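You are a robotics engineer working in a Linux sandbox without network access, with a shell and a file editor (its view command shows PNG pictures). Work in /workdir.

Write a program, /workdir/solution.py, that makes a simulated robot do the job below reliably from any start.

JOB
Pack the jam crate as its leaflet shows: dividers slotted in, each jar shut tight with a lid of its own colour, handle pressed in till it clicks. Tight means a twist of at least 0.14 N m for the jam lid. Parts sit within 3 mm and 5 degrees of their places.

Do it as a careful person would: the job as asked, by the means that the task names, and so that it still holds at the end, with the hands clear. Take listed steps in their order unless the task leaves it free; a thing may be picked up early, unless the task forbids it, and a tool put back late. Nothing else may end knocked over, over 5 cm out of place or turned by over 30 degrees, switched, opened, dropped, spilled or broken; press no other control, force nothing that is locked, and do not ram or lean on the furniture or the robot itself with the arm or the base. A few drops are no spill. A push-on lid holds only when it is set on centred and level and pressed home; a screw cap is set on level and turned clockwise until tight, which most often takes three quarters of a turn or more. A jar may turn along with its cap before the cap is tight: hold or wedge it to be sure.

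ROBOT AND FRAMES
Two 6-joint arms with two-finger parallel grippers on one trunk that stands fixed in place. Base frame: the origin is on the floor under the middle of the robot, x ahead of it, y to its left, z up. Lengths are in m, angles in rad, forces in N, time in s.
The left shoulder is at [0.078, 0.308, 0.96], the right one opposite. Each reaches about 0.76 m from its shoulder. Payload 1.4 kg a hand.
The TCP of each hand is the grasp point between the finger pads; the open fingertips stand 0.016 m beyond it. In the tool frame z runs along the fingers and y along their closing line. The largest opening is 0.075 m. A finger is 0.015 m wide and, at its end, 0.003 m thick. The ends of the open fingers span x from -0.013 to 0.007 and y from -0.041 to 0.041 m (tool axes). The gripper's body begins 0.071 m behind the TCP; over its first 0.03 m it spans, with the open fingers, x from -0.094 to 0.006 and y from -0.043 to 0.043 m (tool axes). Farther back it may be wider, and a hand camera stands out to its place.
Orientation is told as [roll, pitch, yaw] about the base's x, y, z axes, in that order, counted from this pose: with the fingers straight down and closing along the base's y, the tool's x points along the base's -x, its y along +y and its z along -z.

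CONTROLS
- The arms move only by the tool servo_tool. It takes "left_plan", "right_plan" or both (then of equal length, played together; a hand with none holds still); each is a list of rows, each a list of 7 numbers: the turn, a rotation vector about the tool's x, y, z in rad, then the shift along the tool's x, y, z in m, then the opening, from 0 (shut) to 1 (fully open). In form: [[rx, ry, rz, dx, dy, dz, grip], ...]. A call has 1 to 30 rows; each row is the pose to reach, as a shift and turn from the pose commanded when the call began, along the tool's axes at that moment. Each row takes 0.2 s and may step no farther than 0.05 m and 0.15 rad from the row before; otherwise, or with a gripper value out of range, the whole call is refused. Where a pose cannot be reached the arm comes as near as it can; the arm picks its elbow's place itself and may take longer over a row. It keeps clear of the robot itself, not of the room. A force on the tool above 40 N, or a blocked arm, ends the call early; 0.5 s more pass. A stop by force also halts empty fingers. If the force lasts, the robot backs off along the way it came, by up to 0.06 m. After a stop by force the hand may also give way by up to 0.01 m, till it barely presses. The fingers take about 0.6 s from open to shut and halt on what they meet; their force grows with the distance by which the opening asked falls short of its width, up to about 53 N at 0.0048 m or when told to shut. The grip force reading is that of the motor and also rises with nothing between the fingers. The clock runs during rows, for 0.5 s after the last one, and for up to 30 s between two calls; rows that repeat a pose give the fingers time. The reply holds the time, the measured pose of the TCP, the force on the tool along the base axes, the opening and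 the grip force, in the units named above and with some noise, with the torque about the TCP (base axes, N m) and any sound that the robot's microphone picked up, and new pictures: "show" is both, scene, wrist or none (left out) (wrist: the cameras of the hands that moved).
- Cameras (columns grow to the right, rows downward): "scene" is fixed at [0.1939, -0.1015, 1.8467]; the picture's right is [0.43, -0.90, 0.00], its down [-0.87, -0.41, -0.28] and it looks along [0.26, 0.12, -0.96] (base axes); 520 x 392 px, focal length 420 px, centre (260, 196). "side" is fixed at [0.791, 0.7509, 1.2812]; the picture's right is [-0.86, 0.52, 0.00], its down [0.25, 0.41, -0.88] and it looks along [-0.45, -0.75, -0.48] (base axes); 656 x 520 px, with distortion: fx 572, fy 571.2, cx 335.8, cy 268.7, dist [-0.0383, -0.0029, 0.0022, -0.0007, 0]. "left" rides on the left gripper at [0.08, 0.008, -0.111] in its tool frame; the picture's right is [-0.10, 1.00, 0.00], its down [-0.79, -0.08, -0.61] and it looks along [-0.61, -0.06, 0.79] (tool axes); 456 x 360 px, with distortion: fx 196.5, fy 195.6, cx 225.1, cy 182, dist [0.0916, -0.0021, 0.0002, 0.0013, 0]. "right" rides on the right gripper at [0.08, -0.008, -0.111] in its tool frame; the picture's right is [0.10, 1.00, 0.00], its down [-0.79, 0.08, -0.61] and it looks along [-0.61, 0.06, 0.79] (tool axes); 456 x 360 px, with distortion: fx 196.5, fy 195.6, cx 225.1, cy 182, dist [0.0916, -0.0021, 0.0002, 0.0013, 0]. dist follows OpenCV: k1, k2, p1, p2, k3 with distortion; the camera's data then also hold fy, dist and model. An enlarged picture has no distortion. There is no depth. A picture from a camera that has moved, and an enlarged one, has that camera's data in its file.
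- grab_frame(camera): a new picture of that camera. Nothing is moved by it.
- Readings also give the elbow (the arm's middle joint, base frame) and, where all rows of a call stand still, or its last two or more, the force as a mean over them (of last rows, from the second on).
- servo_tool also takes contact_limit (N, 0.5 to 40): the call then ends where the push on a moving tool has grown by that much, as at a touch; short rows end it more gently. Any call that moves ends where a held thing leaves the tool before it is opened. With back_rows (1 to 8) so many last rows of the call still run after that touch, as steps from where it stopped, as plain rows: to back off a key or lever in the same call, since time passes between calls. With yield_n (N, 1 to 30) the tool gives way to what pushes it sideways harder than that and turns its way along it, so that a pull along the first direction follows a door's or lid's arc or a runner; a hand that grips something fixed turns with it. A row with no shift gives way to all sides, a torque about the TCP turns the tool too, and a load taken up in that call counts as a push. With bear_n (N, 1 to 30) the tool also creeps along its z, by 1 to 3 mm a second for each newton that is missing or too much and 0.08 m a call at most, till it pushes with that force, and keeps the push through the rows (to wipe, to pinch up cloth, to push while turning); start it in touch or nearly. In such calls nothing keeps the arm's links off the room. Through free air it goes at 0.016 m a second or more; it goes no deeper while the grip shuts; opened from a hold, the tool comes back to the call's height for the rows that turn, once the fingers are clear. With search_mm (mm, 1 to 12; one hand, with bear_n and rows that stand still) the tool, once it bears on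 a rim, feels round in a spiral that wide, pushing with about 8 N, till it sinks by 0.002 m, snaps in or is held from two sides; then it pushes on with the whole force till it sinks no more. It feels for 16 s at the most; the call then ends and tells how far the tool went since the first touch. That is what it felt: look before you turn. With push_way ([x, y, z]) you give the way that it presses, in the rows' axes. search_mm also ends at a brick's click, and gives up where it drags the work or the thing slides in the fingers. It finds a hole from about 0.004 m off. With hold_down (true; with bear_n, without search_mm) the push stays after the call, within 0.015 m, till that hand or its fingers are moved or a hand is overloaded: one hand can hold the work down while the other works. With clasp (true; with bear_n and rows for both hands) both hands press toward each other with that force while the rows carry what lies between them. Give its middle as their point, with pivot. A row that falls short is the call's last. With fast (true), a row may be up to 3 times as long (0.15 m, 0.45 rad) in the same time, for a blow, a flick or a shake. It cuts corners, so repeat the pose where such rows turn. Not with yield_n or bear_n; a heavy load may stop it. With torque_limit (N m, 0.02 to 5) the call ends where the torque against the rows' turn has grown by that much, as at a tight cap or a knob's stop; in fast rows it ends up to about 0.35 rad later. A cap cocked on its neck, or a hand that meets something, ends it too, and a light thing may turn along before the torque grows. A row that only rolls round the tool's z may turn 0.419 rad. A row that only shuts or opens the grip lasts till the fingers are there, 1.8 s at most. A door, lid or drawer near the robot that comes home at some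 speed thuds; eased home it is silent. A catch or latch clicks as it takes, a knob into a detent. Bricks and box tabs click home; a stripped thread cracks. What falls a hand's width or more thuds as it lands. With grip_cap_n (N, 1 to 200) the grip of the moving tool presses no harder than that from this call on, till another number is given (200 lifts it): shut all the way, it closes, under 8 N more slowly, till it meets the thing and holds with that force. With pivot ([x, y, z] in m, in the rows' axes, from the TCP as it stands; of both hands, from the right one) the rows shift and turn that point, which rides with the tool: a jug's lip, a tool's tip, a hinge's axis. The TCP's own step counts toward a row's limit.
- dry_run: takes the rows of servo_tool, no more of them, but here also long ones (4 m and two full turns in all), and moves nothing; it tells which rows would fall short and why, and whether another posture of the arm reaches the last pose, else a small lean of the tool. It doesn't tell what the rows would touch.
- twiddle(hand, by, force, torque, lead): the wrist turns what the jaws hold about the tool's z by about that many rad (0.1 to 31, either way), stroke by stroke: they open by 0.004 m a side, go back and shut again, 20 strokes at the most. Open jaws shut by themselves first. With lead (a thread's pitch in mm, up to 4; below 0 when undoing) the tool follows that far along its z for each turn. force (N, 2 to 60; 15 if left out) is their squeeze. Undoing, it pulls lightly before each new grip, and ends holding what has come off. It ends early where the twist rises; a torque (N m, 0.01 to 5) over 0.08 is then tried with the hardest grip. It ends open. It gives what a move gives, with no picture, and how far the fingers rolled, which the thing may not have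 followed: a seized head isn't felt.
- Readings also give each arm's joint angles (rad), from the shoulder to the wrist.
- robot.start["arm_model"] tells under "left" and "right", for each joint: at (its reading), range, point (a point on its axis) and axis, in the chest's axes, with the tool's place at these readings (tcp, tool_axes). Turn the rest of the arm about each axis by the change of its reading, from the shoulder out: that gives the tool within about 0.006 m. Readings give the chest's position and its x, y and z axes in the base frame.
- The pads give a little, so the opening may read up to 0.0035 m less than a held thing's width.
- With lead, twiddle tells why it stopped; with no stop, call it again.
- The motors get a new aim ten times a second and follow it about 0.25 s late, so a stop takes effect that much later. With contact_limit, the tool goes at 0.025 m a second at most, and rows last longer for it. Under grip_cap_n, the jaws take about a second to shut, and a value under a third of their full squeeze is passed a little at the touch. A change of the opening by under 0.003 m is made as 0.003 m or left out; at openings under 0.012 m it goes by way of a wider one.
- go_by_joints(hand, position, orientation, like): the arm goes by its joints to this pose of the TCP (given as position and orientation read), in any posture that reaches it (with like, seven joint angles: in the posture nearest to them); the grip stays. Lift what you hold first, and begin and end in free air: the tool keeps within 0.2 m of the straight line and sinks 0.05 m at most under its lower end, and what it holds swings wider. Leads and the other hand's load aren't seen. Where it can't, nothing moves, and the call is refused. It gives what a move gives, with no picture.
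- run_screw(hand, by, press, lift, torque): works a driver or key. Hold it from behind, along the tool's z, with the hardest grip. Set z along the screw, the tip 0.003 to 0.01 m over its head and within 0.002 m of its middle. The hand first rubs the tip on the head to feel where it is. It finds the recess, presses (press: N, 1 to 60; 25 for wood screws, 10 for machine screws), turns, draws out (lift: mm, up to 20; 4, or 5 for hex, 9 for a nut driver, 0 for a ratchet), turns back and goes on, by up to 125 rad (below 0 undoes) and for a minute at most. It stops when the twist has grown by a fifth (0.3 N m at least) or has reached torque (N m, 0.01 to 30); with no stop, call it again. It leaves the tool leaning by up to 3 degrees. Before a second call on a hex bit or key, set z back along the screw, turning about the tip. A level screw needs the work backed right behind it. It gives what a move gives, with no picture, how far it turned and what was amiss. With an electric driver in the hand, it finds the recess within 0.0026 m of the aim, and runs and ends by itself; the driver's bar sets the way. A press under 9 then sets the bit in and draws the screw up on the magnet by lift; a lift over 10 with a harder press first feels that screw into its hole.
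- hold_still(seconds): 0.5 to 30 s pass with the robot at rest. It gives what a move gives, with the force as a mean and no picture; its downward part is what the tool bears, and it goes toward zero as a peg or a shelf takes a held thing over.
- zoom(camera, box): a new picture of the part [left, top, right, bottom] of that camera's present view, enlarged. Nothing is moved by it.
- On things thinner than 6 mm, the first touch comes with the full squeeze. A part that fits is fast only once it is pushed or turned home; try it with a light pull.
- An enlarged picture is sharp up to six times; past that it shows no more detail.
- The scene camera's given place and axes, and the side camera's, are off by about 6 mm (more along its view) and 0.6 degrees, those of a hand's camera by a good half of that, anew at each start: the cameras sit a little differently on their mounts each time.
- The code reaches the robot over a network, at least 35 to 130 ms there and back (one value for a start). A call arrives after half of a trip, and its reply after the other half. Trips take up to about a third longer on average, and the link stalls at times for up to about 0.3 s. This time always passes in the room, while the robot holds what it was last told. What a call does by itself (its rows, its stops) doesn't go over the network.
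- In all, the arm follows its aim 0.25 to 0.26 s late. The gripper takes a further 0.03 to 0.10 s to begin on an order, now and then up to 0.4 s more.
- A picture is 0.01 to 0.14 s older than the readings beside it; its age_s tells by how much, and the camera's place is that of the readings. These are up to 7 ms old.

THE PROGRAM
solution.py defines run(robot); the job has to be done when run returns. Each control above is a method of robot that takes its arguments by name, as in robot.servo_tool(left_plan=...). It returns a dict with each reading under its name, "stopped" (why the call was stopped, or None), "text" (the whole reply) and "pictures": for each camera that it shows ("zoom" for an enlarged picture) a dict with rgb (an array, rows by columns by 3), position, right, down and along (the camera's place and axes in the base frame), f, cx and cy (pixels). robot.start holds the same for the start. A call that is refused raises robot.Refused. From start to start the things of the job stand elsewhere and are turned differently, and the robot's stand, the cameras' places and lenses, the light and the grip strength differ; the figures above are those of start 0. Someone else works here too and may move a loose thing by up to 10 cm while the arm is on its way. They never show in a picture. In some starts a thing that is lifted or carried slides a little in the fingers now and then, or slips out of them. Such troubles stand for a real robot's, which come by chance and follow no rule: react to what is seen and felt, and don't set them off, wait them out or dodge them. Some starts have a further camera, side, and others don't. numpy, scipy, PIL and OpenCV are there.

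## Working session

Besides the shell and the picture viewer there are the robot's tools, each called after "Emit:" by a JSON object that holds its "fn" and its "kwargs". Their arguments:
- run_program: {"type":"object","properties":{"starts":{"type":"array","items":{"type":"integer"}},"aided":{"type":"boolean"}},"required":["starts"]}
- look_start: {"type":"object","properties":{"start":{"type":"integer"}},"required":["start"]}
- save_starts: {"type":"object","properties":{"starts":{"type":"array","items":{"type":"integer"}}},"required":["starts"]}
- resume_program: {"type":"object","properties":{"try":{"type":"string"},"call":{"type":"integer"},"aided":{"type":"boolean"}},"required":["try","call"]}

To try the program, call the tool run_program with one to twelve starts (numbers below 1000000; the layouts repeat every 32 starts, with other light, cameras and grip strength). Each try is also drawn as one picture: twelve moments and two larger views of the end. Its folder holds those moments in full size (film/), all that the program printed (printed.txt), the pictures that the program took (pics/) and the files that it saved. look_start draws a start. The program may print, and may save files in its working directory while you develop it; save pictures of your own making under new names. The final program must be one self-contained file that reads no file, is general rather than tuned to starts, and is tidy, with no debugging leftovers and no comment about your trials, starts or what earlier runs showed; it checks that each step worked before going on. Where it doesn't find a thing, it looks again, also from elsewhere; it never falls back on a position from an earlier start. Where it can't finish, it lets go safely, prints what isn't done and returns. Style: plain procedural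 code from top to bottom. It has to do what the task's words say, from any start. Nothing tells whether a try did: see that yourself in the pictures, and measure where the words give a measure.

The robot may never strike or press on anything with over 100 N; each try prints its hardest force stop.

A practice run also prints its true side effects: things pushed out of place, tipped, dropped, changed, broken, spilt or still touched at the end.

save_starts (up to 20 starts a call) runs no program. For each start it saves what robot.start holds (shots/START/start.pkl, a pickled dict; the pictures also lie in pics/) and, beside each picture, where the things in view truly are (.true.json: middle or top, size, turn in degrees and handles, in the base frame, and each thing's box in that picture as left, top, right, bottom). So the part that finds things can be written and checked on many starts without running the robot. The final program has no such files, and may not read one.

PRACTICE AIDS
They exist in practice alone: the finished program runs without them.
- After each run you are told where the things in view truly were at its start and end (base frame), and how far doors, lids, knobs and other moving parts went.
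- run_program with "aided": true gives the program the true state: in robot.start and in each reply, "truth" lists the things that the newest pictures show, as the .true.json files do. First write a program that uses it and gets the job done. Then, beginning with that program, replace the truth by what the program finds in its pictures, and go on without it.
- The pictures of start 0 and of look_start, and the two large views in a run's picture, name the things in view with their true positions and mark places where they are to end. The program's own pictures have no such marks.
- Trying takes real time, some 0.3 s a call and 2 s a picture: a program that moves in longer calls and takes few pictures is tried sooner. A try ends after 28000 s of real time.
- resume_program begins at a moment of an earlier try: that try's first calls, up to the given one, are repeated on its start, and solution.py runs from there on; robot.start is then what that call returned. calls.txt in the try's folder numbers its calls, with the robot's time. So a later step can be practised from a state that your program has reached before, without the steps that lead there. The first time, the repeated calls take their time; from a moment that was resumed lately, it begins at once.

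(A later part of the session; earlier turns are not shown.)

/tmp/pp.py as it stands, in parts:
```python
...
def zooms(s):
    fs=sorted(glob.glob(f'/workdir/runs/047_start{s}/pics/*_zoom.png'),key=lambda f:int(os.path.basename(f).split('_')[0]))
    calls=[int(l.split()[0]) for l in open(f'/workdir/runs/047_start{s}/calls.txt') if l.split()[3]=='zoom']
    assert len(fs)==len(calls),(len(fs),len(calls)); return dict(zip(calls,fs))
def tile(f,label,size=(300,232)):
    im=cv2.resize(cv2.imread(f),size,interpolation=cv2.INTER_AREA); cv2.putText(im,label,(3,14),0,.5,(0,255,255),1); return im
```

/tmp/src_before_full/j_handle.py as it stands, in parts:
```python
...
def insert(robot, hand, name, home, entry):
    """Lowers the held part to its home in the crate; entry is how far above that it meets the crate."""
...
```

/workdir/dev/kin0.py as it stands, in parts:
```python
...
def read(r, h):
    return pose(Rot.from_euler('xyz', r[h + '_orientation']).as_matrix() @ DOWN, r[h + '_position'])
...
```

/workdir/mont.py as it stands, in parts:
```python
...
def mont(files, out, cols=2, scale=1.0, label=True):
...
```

View /workdir/v/a.png

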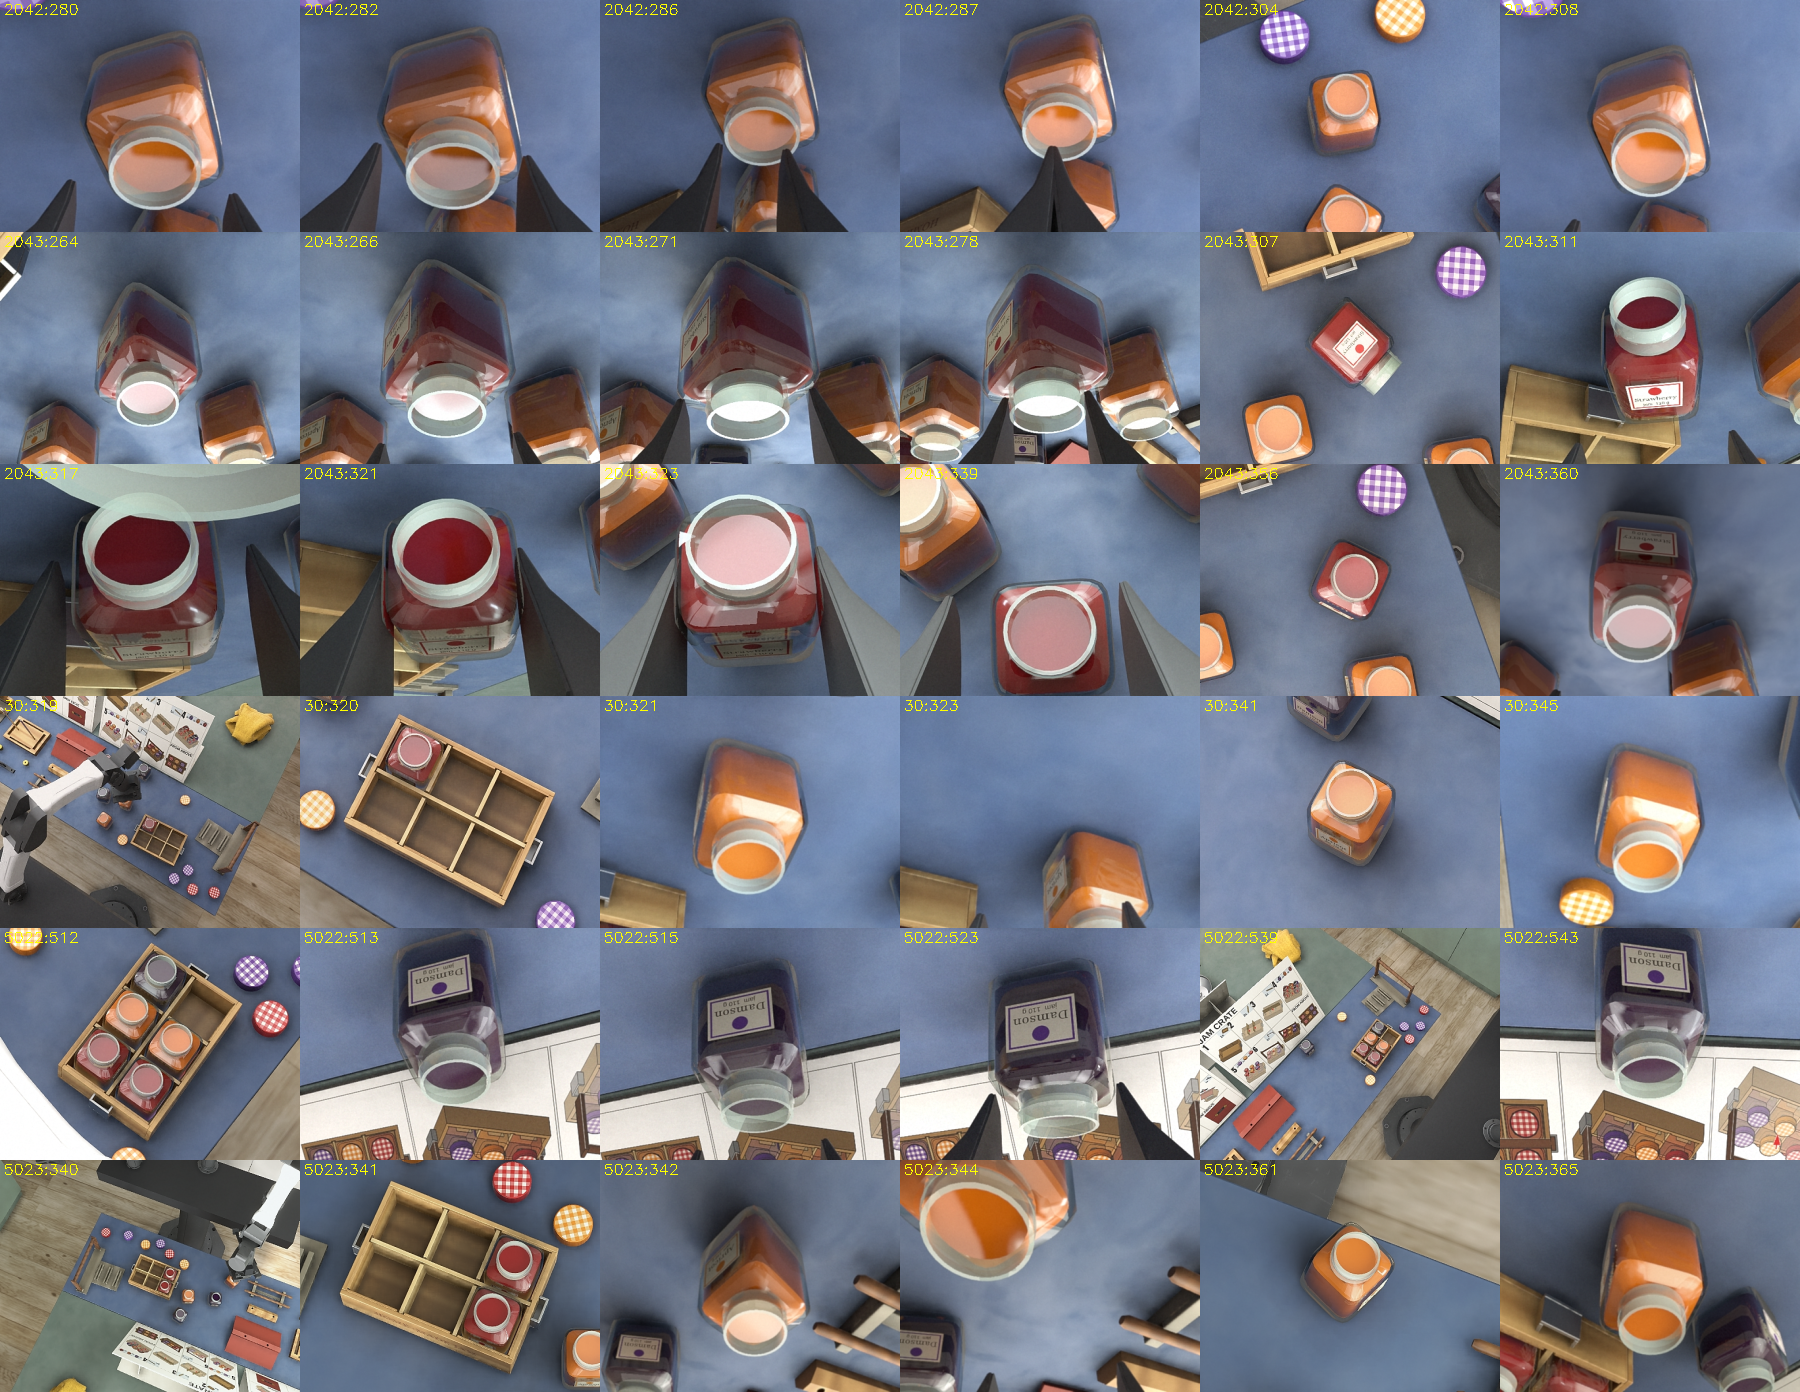

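```bash
cd /workdir && md5sum solution.py bak/final_047.py && wc -l solution.py && cat mont.py | head -40 && for d in runs/047_start*; do echo $d $(ls $d/film | tail -n 3 | tr '\n' ' '); done
```

```text
30474aa31560309269028d060507fc20  solution.py
30474aa31560309269028d060507fc20  bak/final_047.py
1949 solution.py
import sys, cv2, numpy as np
def mont(files, out, cols=2, scale=1.0, label=True):
    ims=[cv2.imread(f) if isinstance(f,str) else f for f in files]
    h=max(i.shape[0] for i in ims); w=max(i.shape[1] for i in ims)
    rows=(len(ims)+cols-1)//cols
    M=np.zeros((rows*h,cols*w,3),np.uint8)
    for k,i in enumerate(ims):
        r,c=divmod(k,cols); M[r*h:r*h+i.shape[0],c*w:c*w+i.shape[1]]=i
        if label and isinstance(files[k],str):
            cv2.putText(M,'/'.join(files[k].split('/')[-3:]).replace('/pics','').replace('.png',''),(c*w+2,r*h+12),0,0.4,(0,255,255),1)
    if scale!=1: M=cv2.resize(M,None,fx=scale,fy=scale,interpolation=cv2.INTER_AREA if scale<1 else cv2.INTER_CUBIC)
    cv2.imwrite(out,M)
if __name__=='__main__':
    mont(sys.argv[4:],sys.argv[1],int(sys.argv[2]),float(sys.argv[3]))
runs/047_start2040 09_954s.png 10_1114s.png 11_1306s.png
runs/047_start2041 09_842s.png 10_1036s.png 11_1180s.png
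runs/047_start2042 09_953s.png 10_1174s.png 11_1314s.png
runs/047_start2043 09_941s.png 10_1100s.png 11_1312s.png
runs/047_start28 09_853s.png 10_1054s.png 11_1191s.png
runs/047_start29 09_902s.png 10_1053s.png 11_1193s.png
runs/047_start30 09_920s.png 10_1077s.png 11_1195s.png
runs/047_start31 09_817s.png 10_1009s.png 11_1161s.png
runs/047_start5020 09_808s.png 10_995s.png 11_1135s.png
runs/047_start5021 09_875s.png 10_1023s.png 11_1165s.png
runs/047_start5022 09_932s.png 10_1149s.png 11_1333s.png
runs/047_start5023 09_862s.png 10_1061s.png 11_1181s.png
```

```bash
cd /workdir && cat /tmp/pp.py | head -60; for d in runs/047_start*; do echo "== $d"; tail -n 12 $d/printed.txt; done
```

```text
import glob,os,json,cv2,numpy as np,sys
sys.path.insert(0,'/workdir')
from mont import mont
def zooms(s):
    fs=sorted(glob.glob(f'/workdir/runs/047_start{s}/pics/*_zoom.png'),key=lambda f:int(os.path.basename(f).split('_')[0]))
    calls=[int(l.split()[0]) for l in open(f'/workdir/runs/047_start{s}/calls.txt') if l.split()[3]=='zoom']
    assert len(fs)==len(calls),(len(fs),len(calls)); return dict(zip(calls,fs))
def tile(f,label,size=(300,232)):
    im=cv2.resize(cv2.imread(f),size,interpolation=cv2.INTER_AREA); cv2.putText(im,label,(3,14),0,.5,(0,255,255),1); return im
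== runs/047_start2040
The crate is packed.
== runs/047_start2041
The crate is packed.
== runs/047_start2042
The crate is packed.
== runs/047_start2043
The crate is packed.
== runs/047_start28
The crate is packed.
== runs/047_start29
The crate is packed.
== runs/047_start30
The crate is packed.
== runs/047_start31
The crate is packed.
== runs/047_start5020
The crate is packed.
== runs/047_start5021
The crate is packed.
== runs/047_start5022
The crate is packed.
== runs/047_start5023
The crate is packed.
```

```bash
cd /workdir && python3 - <<'E'
import glob,cv2,numpy as np,sys
sys.path.insert(0,'/workdir')
from mont import mont
S=[2040,2041,2042,2043,28,29,30,31,5020,5021,5022,5023]
ims=[]
for s in S:
    f=glob.glob(f'runs/047_start{s}/film/11_*.png')[0]
    im=cv2.imread(f); print(s,im.shape)
    cv2.putText(im,str(s),(4,34),0,.7,(0,255,255),2)
    ims.append(im)
mont(ims[:6],'/tmp/end_a.png',3,1.0,False)
mont(ims[6:],'/tmp/end_b.png',3,1.0,False)
exec(open('/tmp/pp.py').read())
T=[]
for s in S:
    z=zooms(s); k=max(z); T.append(tile(z[k],f'{s} call {k}',(420,320)))
mont(T,'/tmp/end_z.png',4,1.0,False)
E
```

```text
2040 (400, 640, 3)
2041 (400, 640, 3)
2042 (400, 640, 3)
2043 (400, 640, 3)
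28 (400, 640, 3)
29 (400, 640, 3)
30 (400, 640, 3)
31 (400, 640, 3)
5020 (400, 640, 3)
5021 (400, 640, 3)
5022 (400, 640, 3)
5023 (400, 640, 3)
```

View /tmp/end_z.png

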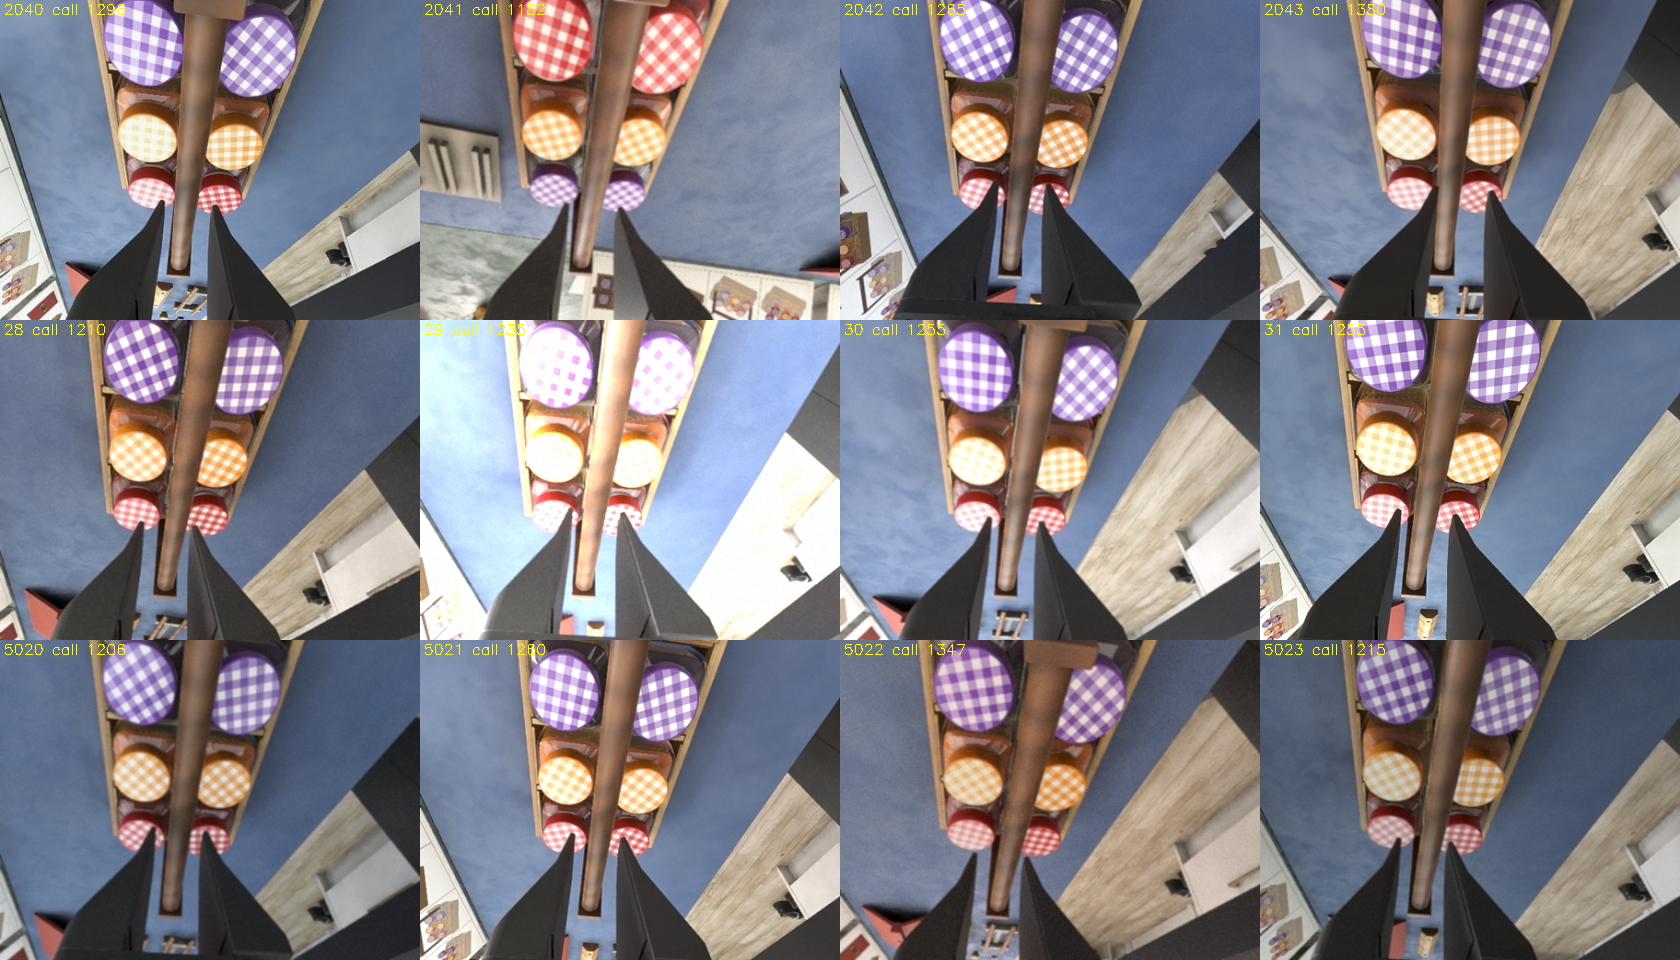

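View /tmp/end_a.png

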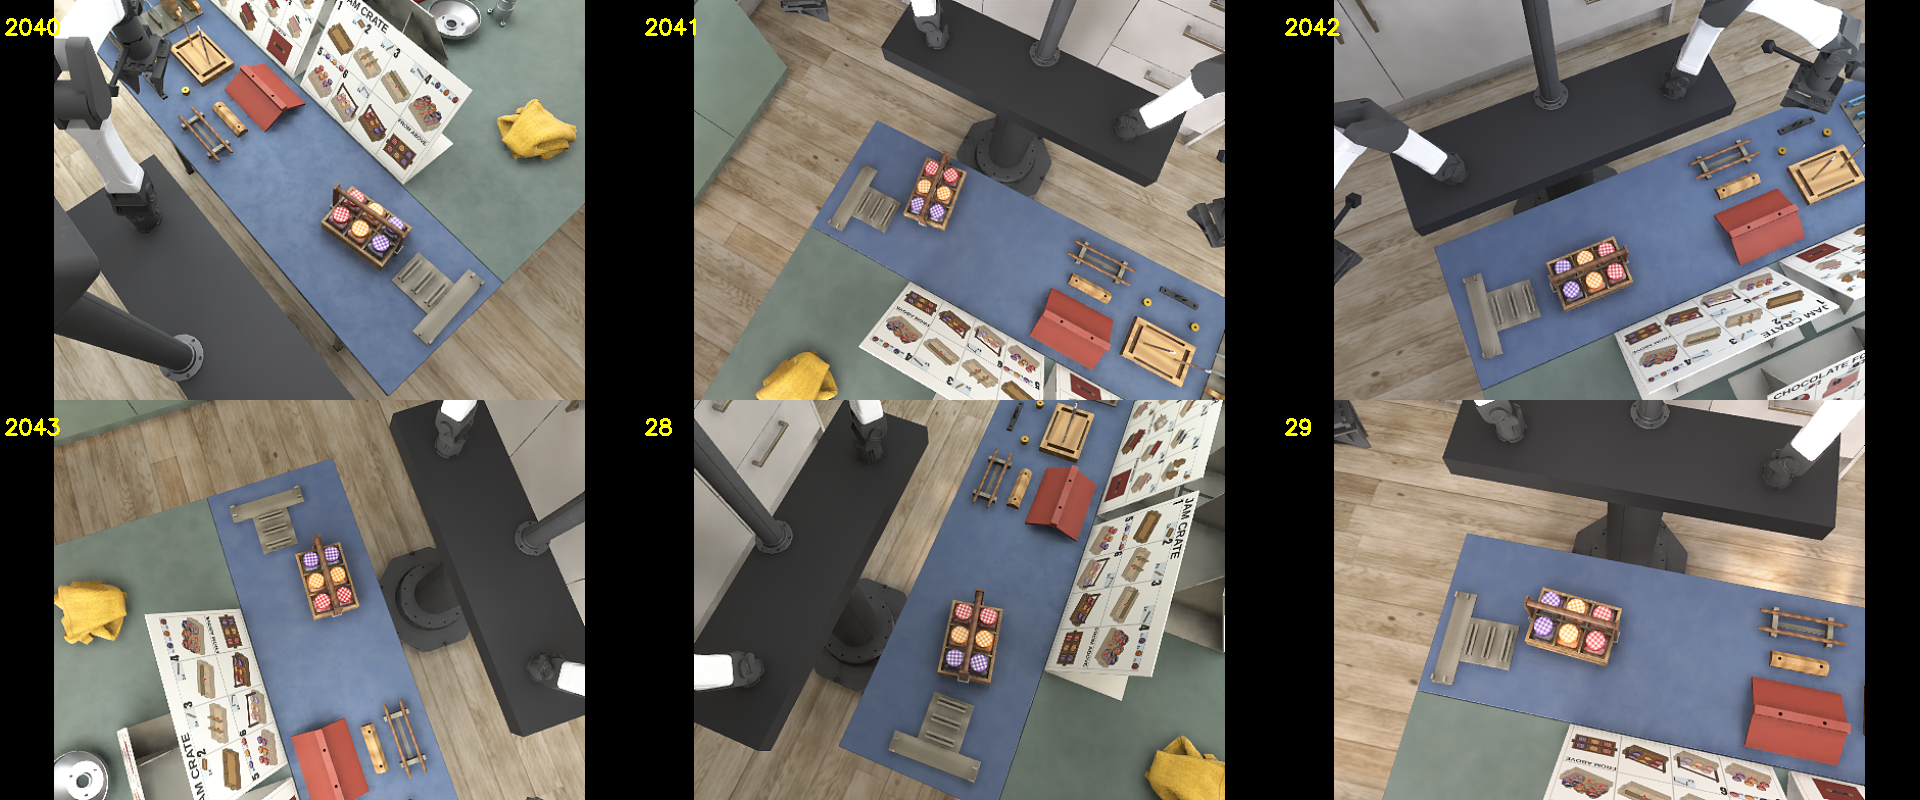

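View /tmp/end_b.png

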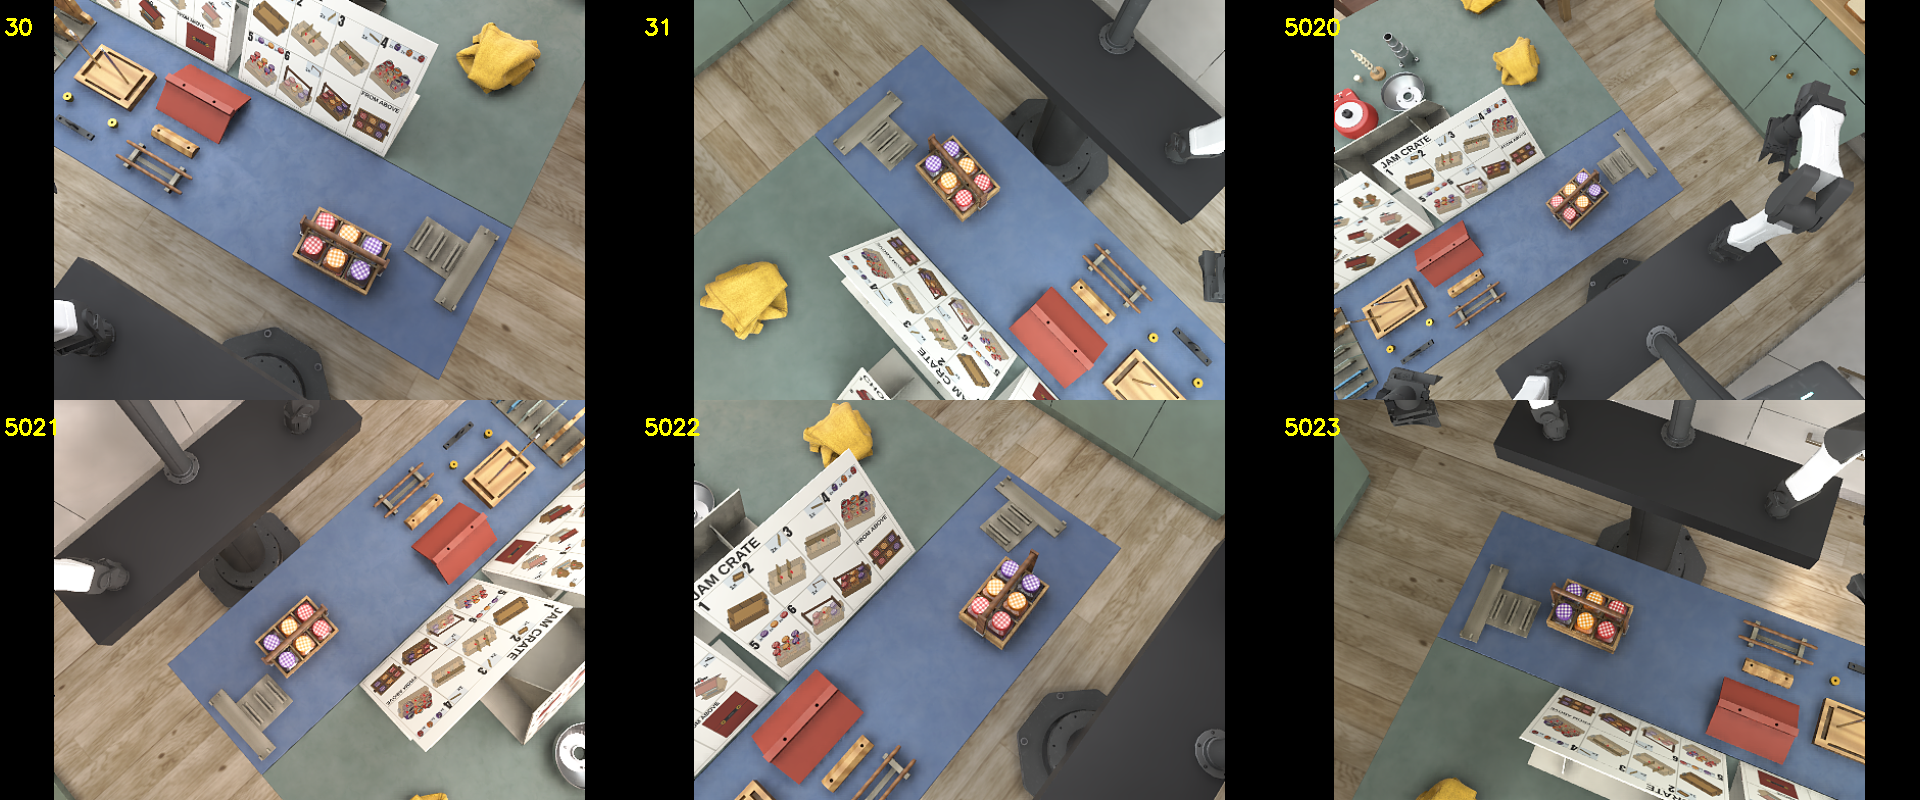

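```bash
cd /workdir && python3 - <<'E'
import glob,sys
sys.path.insert(0,'/workdir')
from mont import mont
fs=sorted(glob.glob('runs/047_start2041/film/*.png'))
mont([fs[0],fs[3],fs[7],fs[11]],'/tmp/f2041.png',2,1.0,True)
E
python3 -c "import ast;ast.parse(open('/workdir/solution.py').read());print('parses')"; grep -nE "open\(|imread|imwrite|pickle|truth|np\.load|np\.save" solution.py | head
```

```text
parses
```

View /tmp/f2041.png

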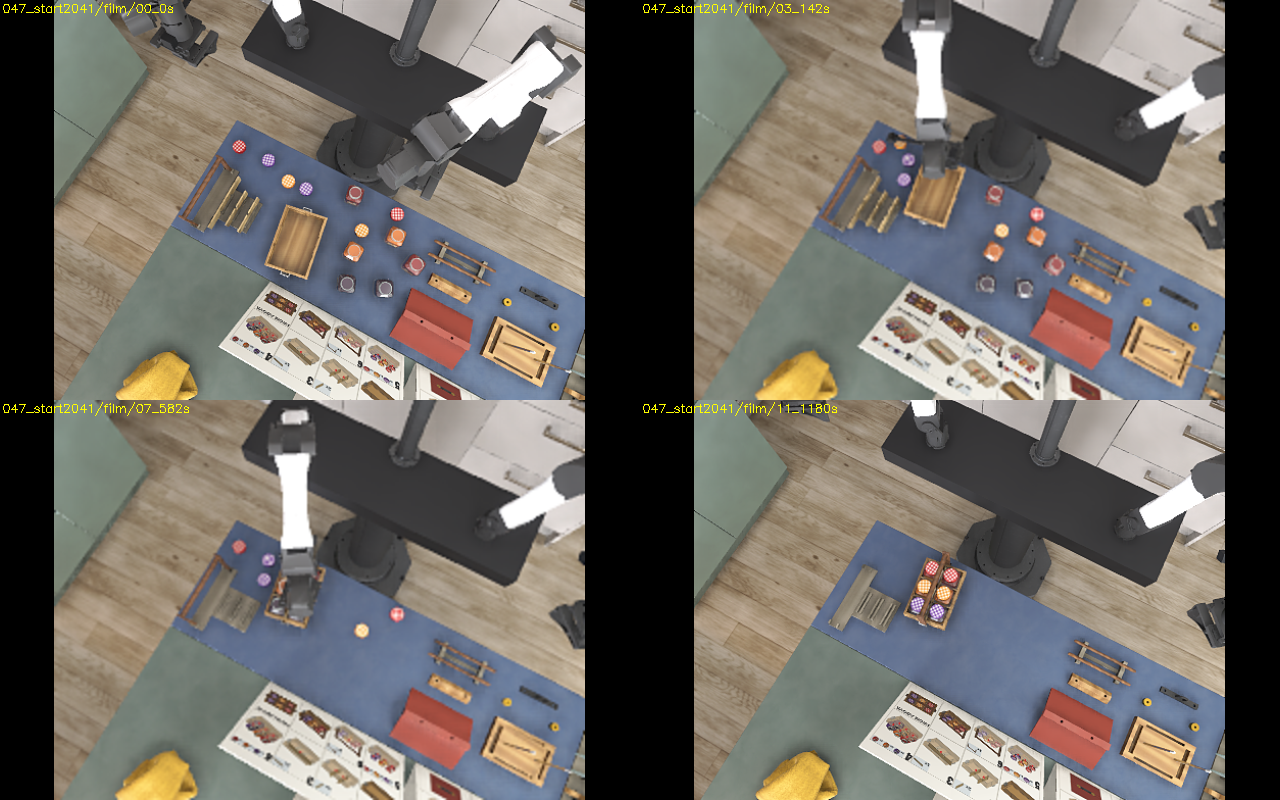

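```bash
cd /workdir && sed -n 1,22p solution.py; grep -n "^def " solution.py | tail -n 45; sed -n '/^def run(/,$p' solution.py; python3 - <<'E'
import os
d='/workdir/runs/047_start2041'
print([f for f in os.listdir(d) if not os.path.isdir(d+'/'+f)][:20])
E
```

```text
"""Packs the jam crate: dividers, jars, lids and handle, in the order of the leaflet.

Every part is found by fitting the edges of its model to camera pictures. The fits feed one
Kalman filter that holds the poses of the parts, the cameras and the hands' true poses.
For each part a hand and a grasp are chosen; the part is taken, lined up by sight, seated and
looked at again. After a setback the hands are emptied and the table is looked over anew.

A pose is a 4 x 4 matrix; a twist is a rotation vector followed by a shift.
Lengths are in m and angles in rad, unless a name or comment says mm.
"""
import functools
import itertools

import cv2
import numpy as np
from scipy.ndimage import median_filter
from scipy.optimize import linear_sum_assignment
from scipy.spatial.transform import Rotation

MM = 0.001
DEG = np.pi / 180
TABLE_Z = 0.74
1319:def cheapest(plans):
1324:def plan_direct(task):
1334:def ground_plan(name, *poses):
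1340:def radial(hand, points):
1344:def free_spots(name, crate_goal):
1364:def plan_relay(name, crate_goal, task=None):
1381:def plan_righting(name):
1394:def remoteness(where):
1401:def choose_crate_goal():
1424:def stranded(name):
1430:def plan_preparation():
1453:def height_over(name, base, home):
1457:def holding_at(hand, name, base, home, height):
1462:def holds_something(hand):
1466:def still_held(robot, hand, name):
1474:def note_pinch(hand, name):
1490:def shut_on(robot, hand, name):
1504:def grip(robot, hand, name, grasp):
1536:def line_up(robot, hand, name, base, home, entry, onlooker):
1557:def note_entry(name, base, home):
1566:def feel_round(robot, hand, name, base, home):
1578:def lower(robot, hand, name, base, home, floor, feel=False):
1593:def bring(robot, hand, task):
1623:def let_go(robot, hand, name, base, home):
1634:def set_down(robot, hand, name, home):
1646:def draw_crate(robot, hand, home):
1661:def slide_home(robot, hand, name, base, home):
1674:def press_home(robot, hand, name, base, home):
1686:def swivel(robot, hand, name, angle, climb=0.0):
1695:def square_up(robot, hand, lid):
1703:def screw_home(robot, hand, name, jar, home):
1731:def sits_right(robot, hand, name, base, home):
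1743:def seat(robot, hand, name, base, home):
1763:def look_over(robot):
1785:def calibrate(robot, hand):
1795:def unrack(name):
1803:def jar_task(name):
1811:def open_tasks():
1837:def next_plan():
1853:def carry_out(robot, plan):
1879:def put_back(robot, hand, name, for_good):
1896:def recover(robot, for_good=False):
1910:def advance(robot):
1921:def pack(robot):
1936:def run(robot):
def run(robot):
    """Packs the crate, empties and parks the hands, and prints what isn't done."""
    set_up_frames(robot.start)
    pack(robot)
    try:
        for _ in range(3):
            if any(map(riding_on, HANDS)):
                recover(robot, for_good=True)
        for hand in HANDS:
            park(robot, hand)
    except robot.Refused as refusal:
        print("Refused:", refusal)
    left = [name for name in PARTS if name not in notes["done"]]
    print("Not done: " + ", ".join(left) if left else "The crate is packed.")
['calls.txt', 'solution.py', 'printed.txt', 'film.png']
```

```bash
cd /workdir && sed -n 1394,1451p solution.py; sed -n 1646,1660p solution.py; ls /workdir/*.py /workdir/*.md 2>/dev/null | head -50
```

```text
def remoteness(where):
    """What it costs to work at the crate in this pose: the right hand brings the handle, either hand the rest."""
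    cells = carry(where, np.array([(x, y, 0) for x in CELL_X.values() for y in (-CELL_Y, CELL_Y)]))
    farthest = np.minimum(radial("left", cells), radial("right", cells)).max()
    return ((np.array([radial("right", where[:3, 3]) - 0.48, farthest - 0.51]) / 0.02).clip(0) ** 2).sum()


def choose_crate_goal():
    """Where the crate had best stand, and the jars and lids that are in its way there."""
    now = place("crate")
    loose = [name for name in on_table() if name in JARS + LIDS]
    staying = [ground_plan(name, place(name)) for name in on_table() if name not in ["crate", *loose]]
    fixed = distance_to(np.any([notes["room"] == 0, *staying], axis=0))
    least = np.clip(fixed[ground_plan("crate", now) > 0].min() - GRID, GRID, 15 * MM)
    fixed[cv2.dilate(ground_plan("crate", now), disc(1)) > 0] = np.inf
    centres = np.array([place(name)[:3, 3] for name in loose]).reshape(-1, 3)
    needs = np.array([RADII[kind_of(name)] + 12 * MM for name in loose])
    needs = np.minimum(needs, map_value(distance_to(ground_plan("crate", now)), centres) - GRID)
    best = remoteness(now) - 2.5 - 2 * notes["moved"].count("crate"), now, []
    for step in itertools.product(np.arange(-0.22, 0.001, 0.01), np.arange(-0.12, 0.061, 0.01)):
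        goal = shift(*step) @ now
        cost = remoteness(goal) + 5 * np.linalg.norm(step)
        if cost < best[0] and (carry(goal, models["crate"]["corners"])[:, :2] > notes["mat"][0] + 15 * MM).all():
            swept = ground_plan("crate", now, goal)
            in_way = [name for name, near in zip(loose, map_value(distance_to(swept), centres) < needs) if near]
            if fixed[swept > 0].min() >= least and cost + 1.2 * len(in_way) < best[0]:
                best = cost + 1.2 * len(in_way), goal, in_way
    return best[1:]


def stranded(name):
    """Whether a jar or lid can be taken much better now than once the crate is full."""
    later = min(taking(hand, name, [(PACKED_CRATE, place("crate"))]).min() for hand in HANDS)
    return later > 6 and later > 3 + min(taking(hand, name).min() for hand in HANDS)


def plan_preparation():
    """While the crate holds no jar: draws it within easy reach, and fetches out what it would shut in."""
    goal, in_way = choose_crate_goal()
    if in_way:
        return cheapest(plan_relay(name, goal) for name in in_way)
    if np.linalg.norm(goal - place("crate")) > MM:
        return plan_direct(new_task("crate", None, [goal]))
    return cheapest(plan_relay(name, goal) for name in on_table()
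                    if name in JARS + LIDS and notes["moved"].count(name) < 2 and stranded(name))


# ---------------------------------------------------------------- picking up and setting down

SPIRAL = np.array([(*circle(min(2 * step, 2.5 + step / 6), 8)[step % 8], -step / 12) for step in range(18)]) * MM
ASIDE = np.array([(0, 0), (0, 0), (0, 1.5), (0, -1.5), (1.5, 0), (-1.5, 0)]) * MM
# How far a part may move unseen: on the table, as the fingers shut, between the pads, and in the rack.
NUDGE = spread(0.05, 3, 4, 0.05)
PINCH = np.array([2 * DEG, 0.4 * DEG, 1.5 * DEG, 0.5 * MM, 1.5 * MM, 0.3 * MM])
SLIDE = np.array([0.1 * DEG, 3 * DEG, 0.2 * DEG, 3 * MM, 0.1 * MM, 3 * MM])
SWING = SLIDE + (2 * DEG, 0, 0, 0, 0, 0)
LEAN = np.array([6 * DEG, 0.1 * DEG, 1 * DEG, 1 * MM, 1 * MM, 0.1 * MM])

def draw_crate(robot, hand, home):
    """Slides the gripped crate to another place, hardly lifting it."""
    glide(robot, hand, shift(z=6 * MM) @ place(hand))
    glide(robot, hand, holding_at(hand, "crate", None, home, 4 * MM), 6 * MM)
    return set_down(robot, hand, "crate", upright((*place("crate")[:2, 3], TABLE_Z), yaw_of(home)))


# ---------------------------------------------------------------- sliding in, screwing on, pressing home

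LID_SEAT = shift(z=56 * MM)
TIGHT_TWIST = 0.32  # N m over the usual reading: 0.14 with ample room for the joints' friction
LEAST_TURN = 120 * DEG  # a lid that binds sooner sits askew
JAR_PLAY = 6 * DEG  # how far a jar can turn in its cell, either way


/workdir/build.py
/workdir/lay.py
/workdir/mont.py
/workdir/solution.py
/workdir/t1.py
/workdir/t10.py
/workdir/t11.py
/workdir/t12.py
/workdir/t13.py
/workdir/t2.py
/workdir/t3.py
/workdir/t4.py
/workdir/t5.py
/workdir/t6.py
/workdir/t7.py
/workdir/t8.py
/workdir/t9.py
```

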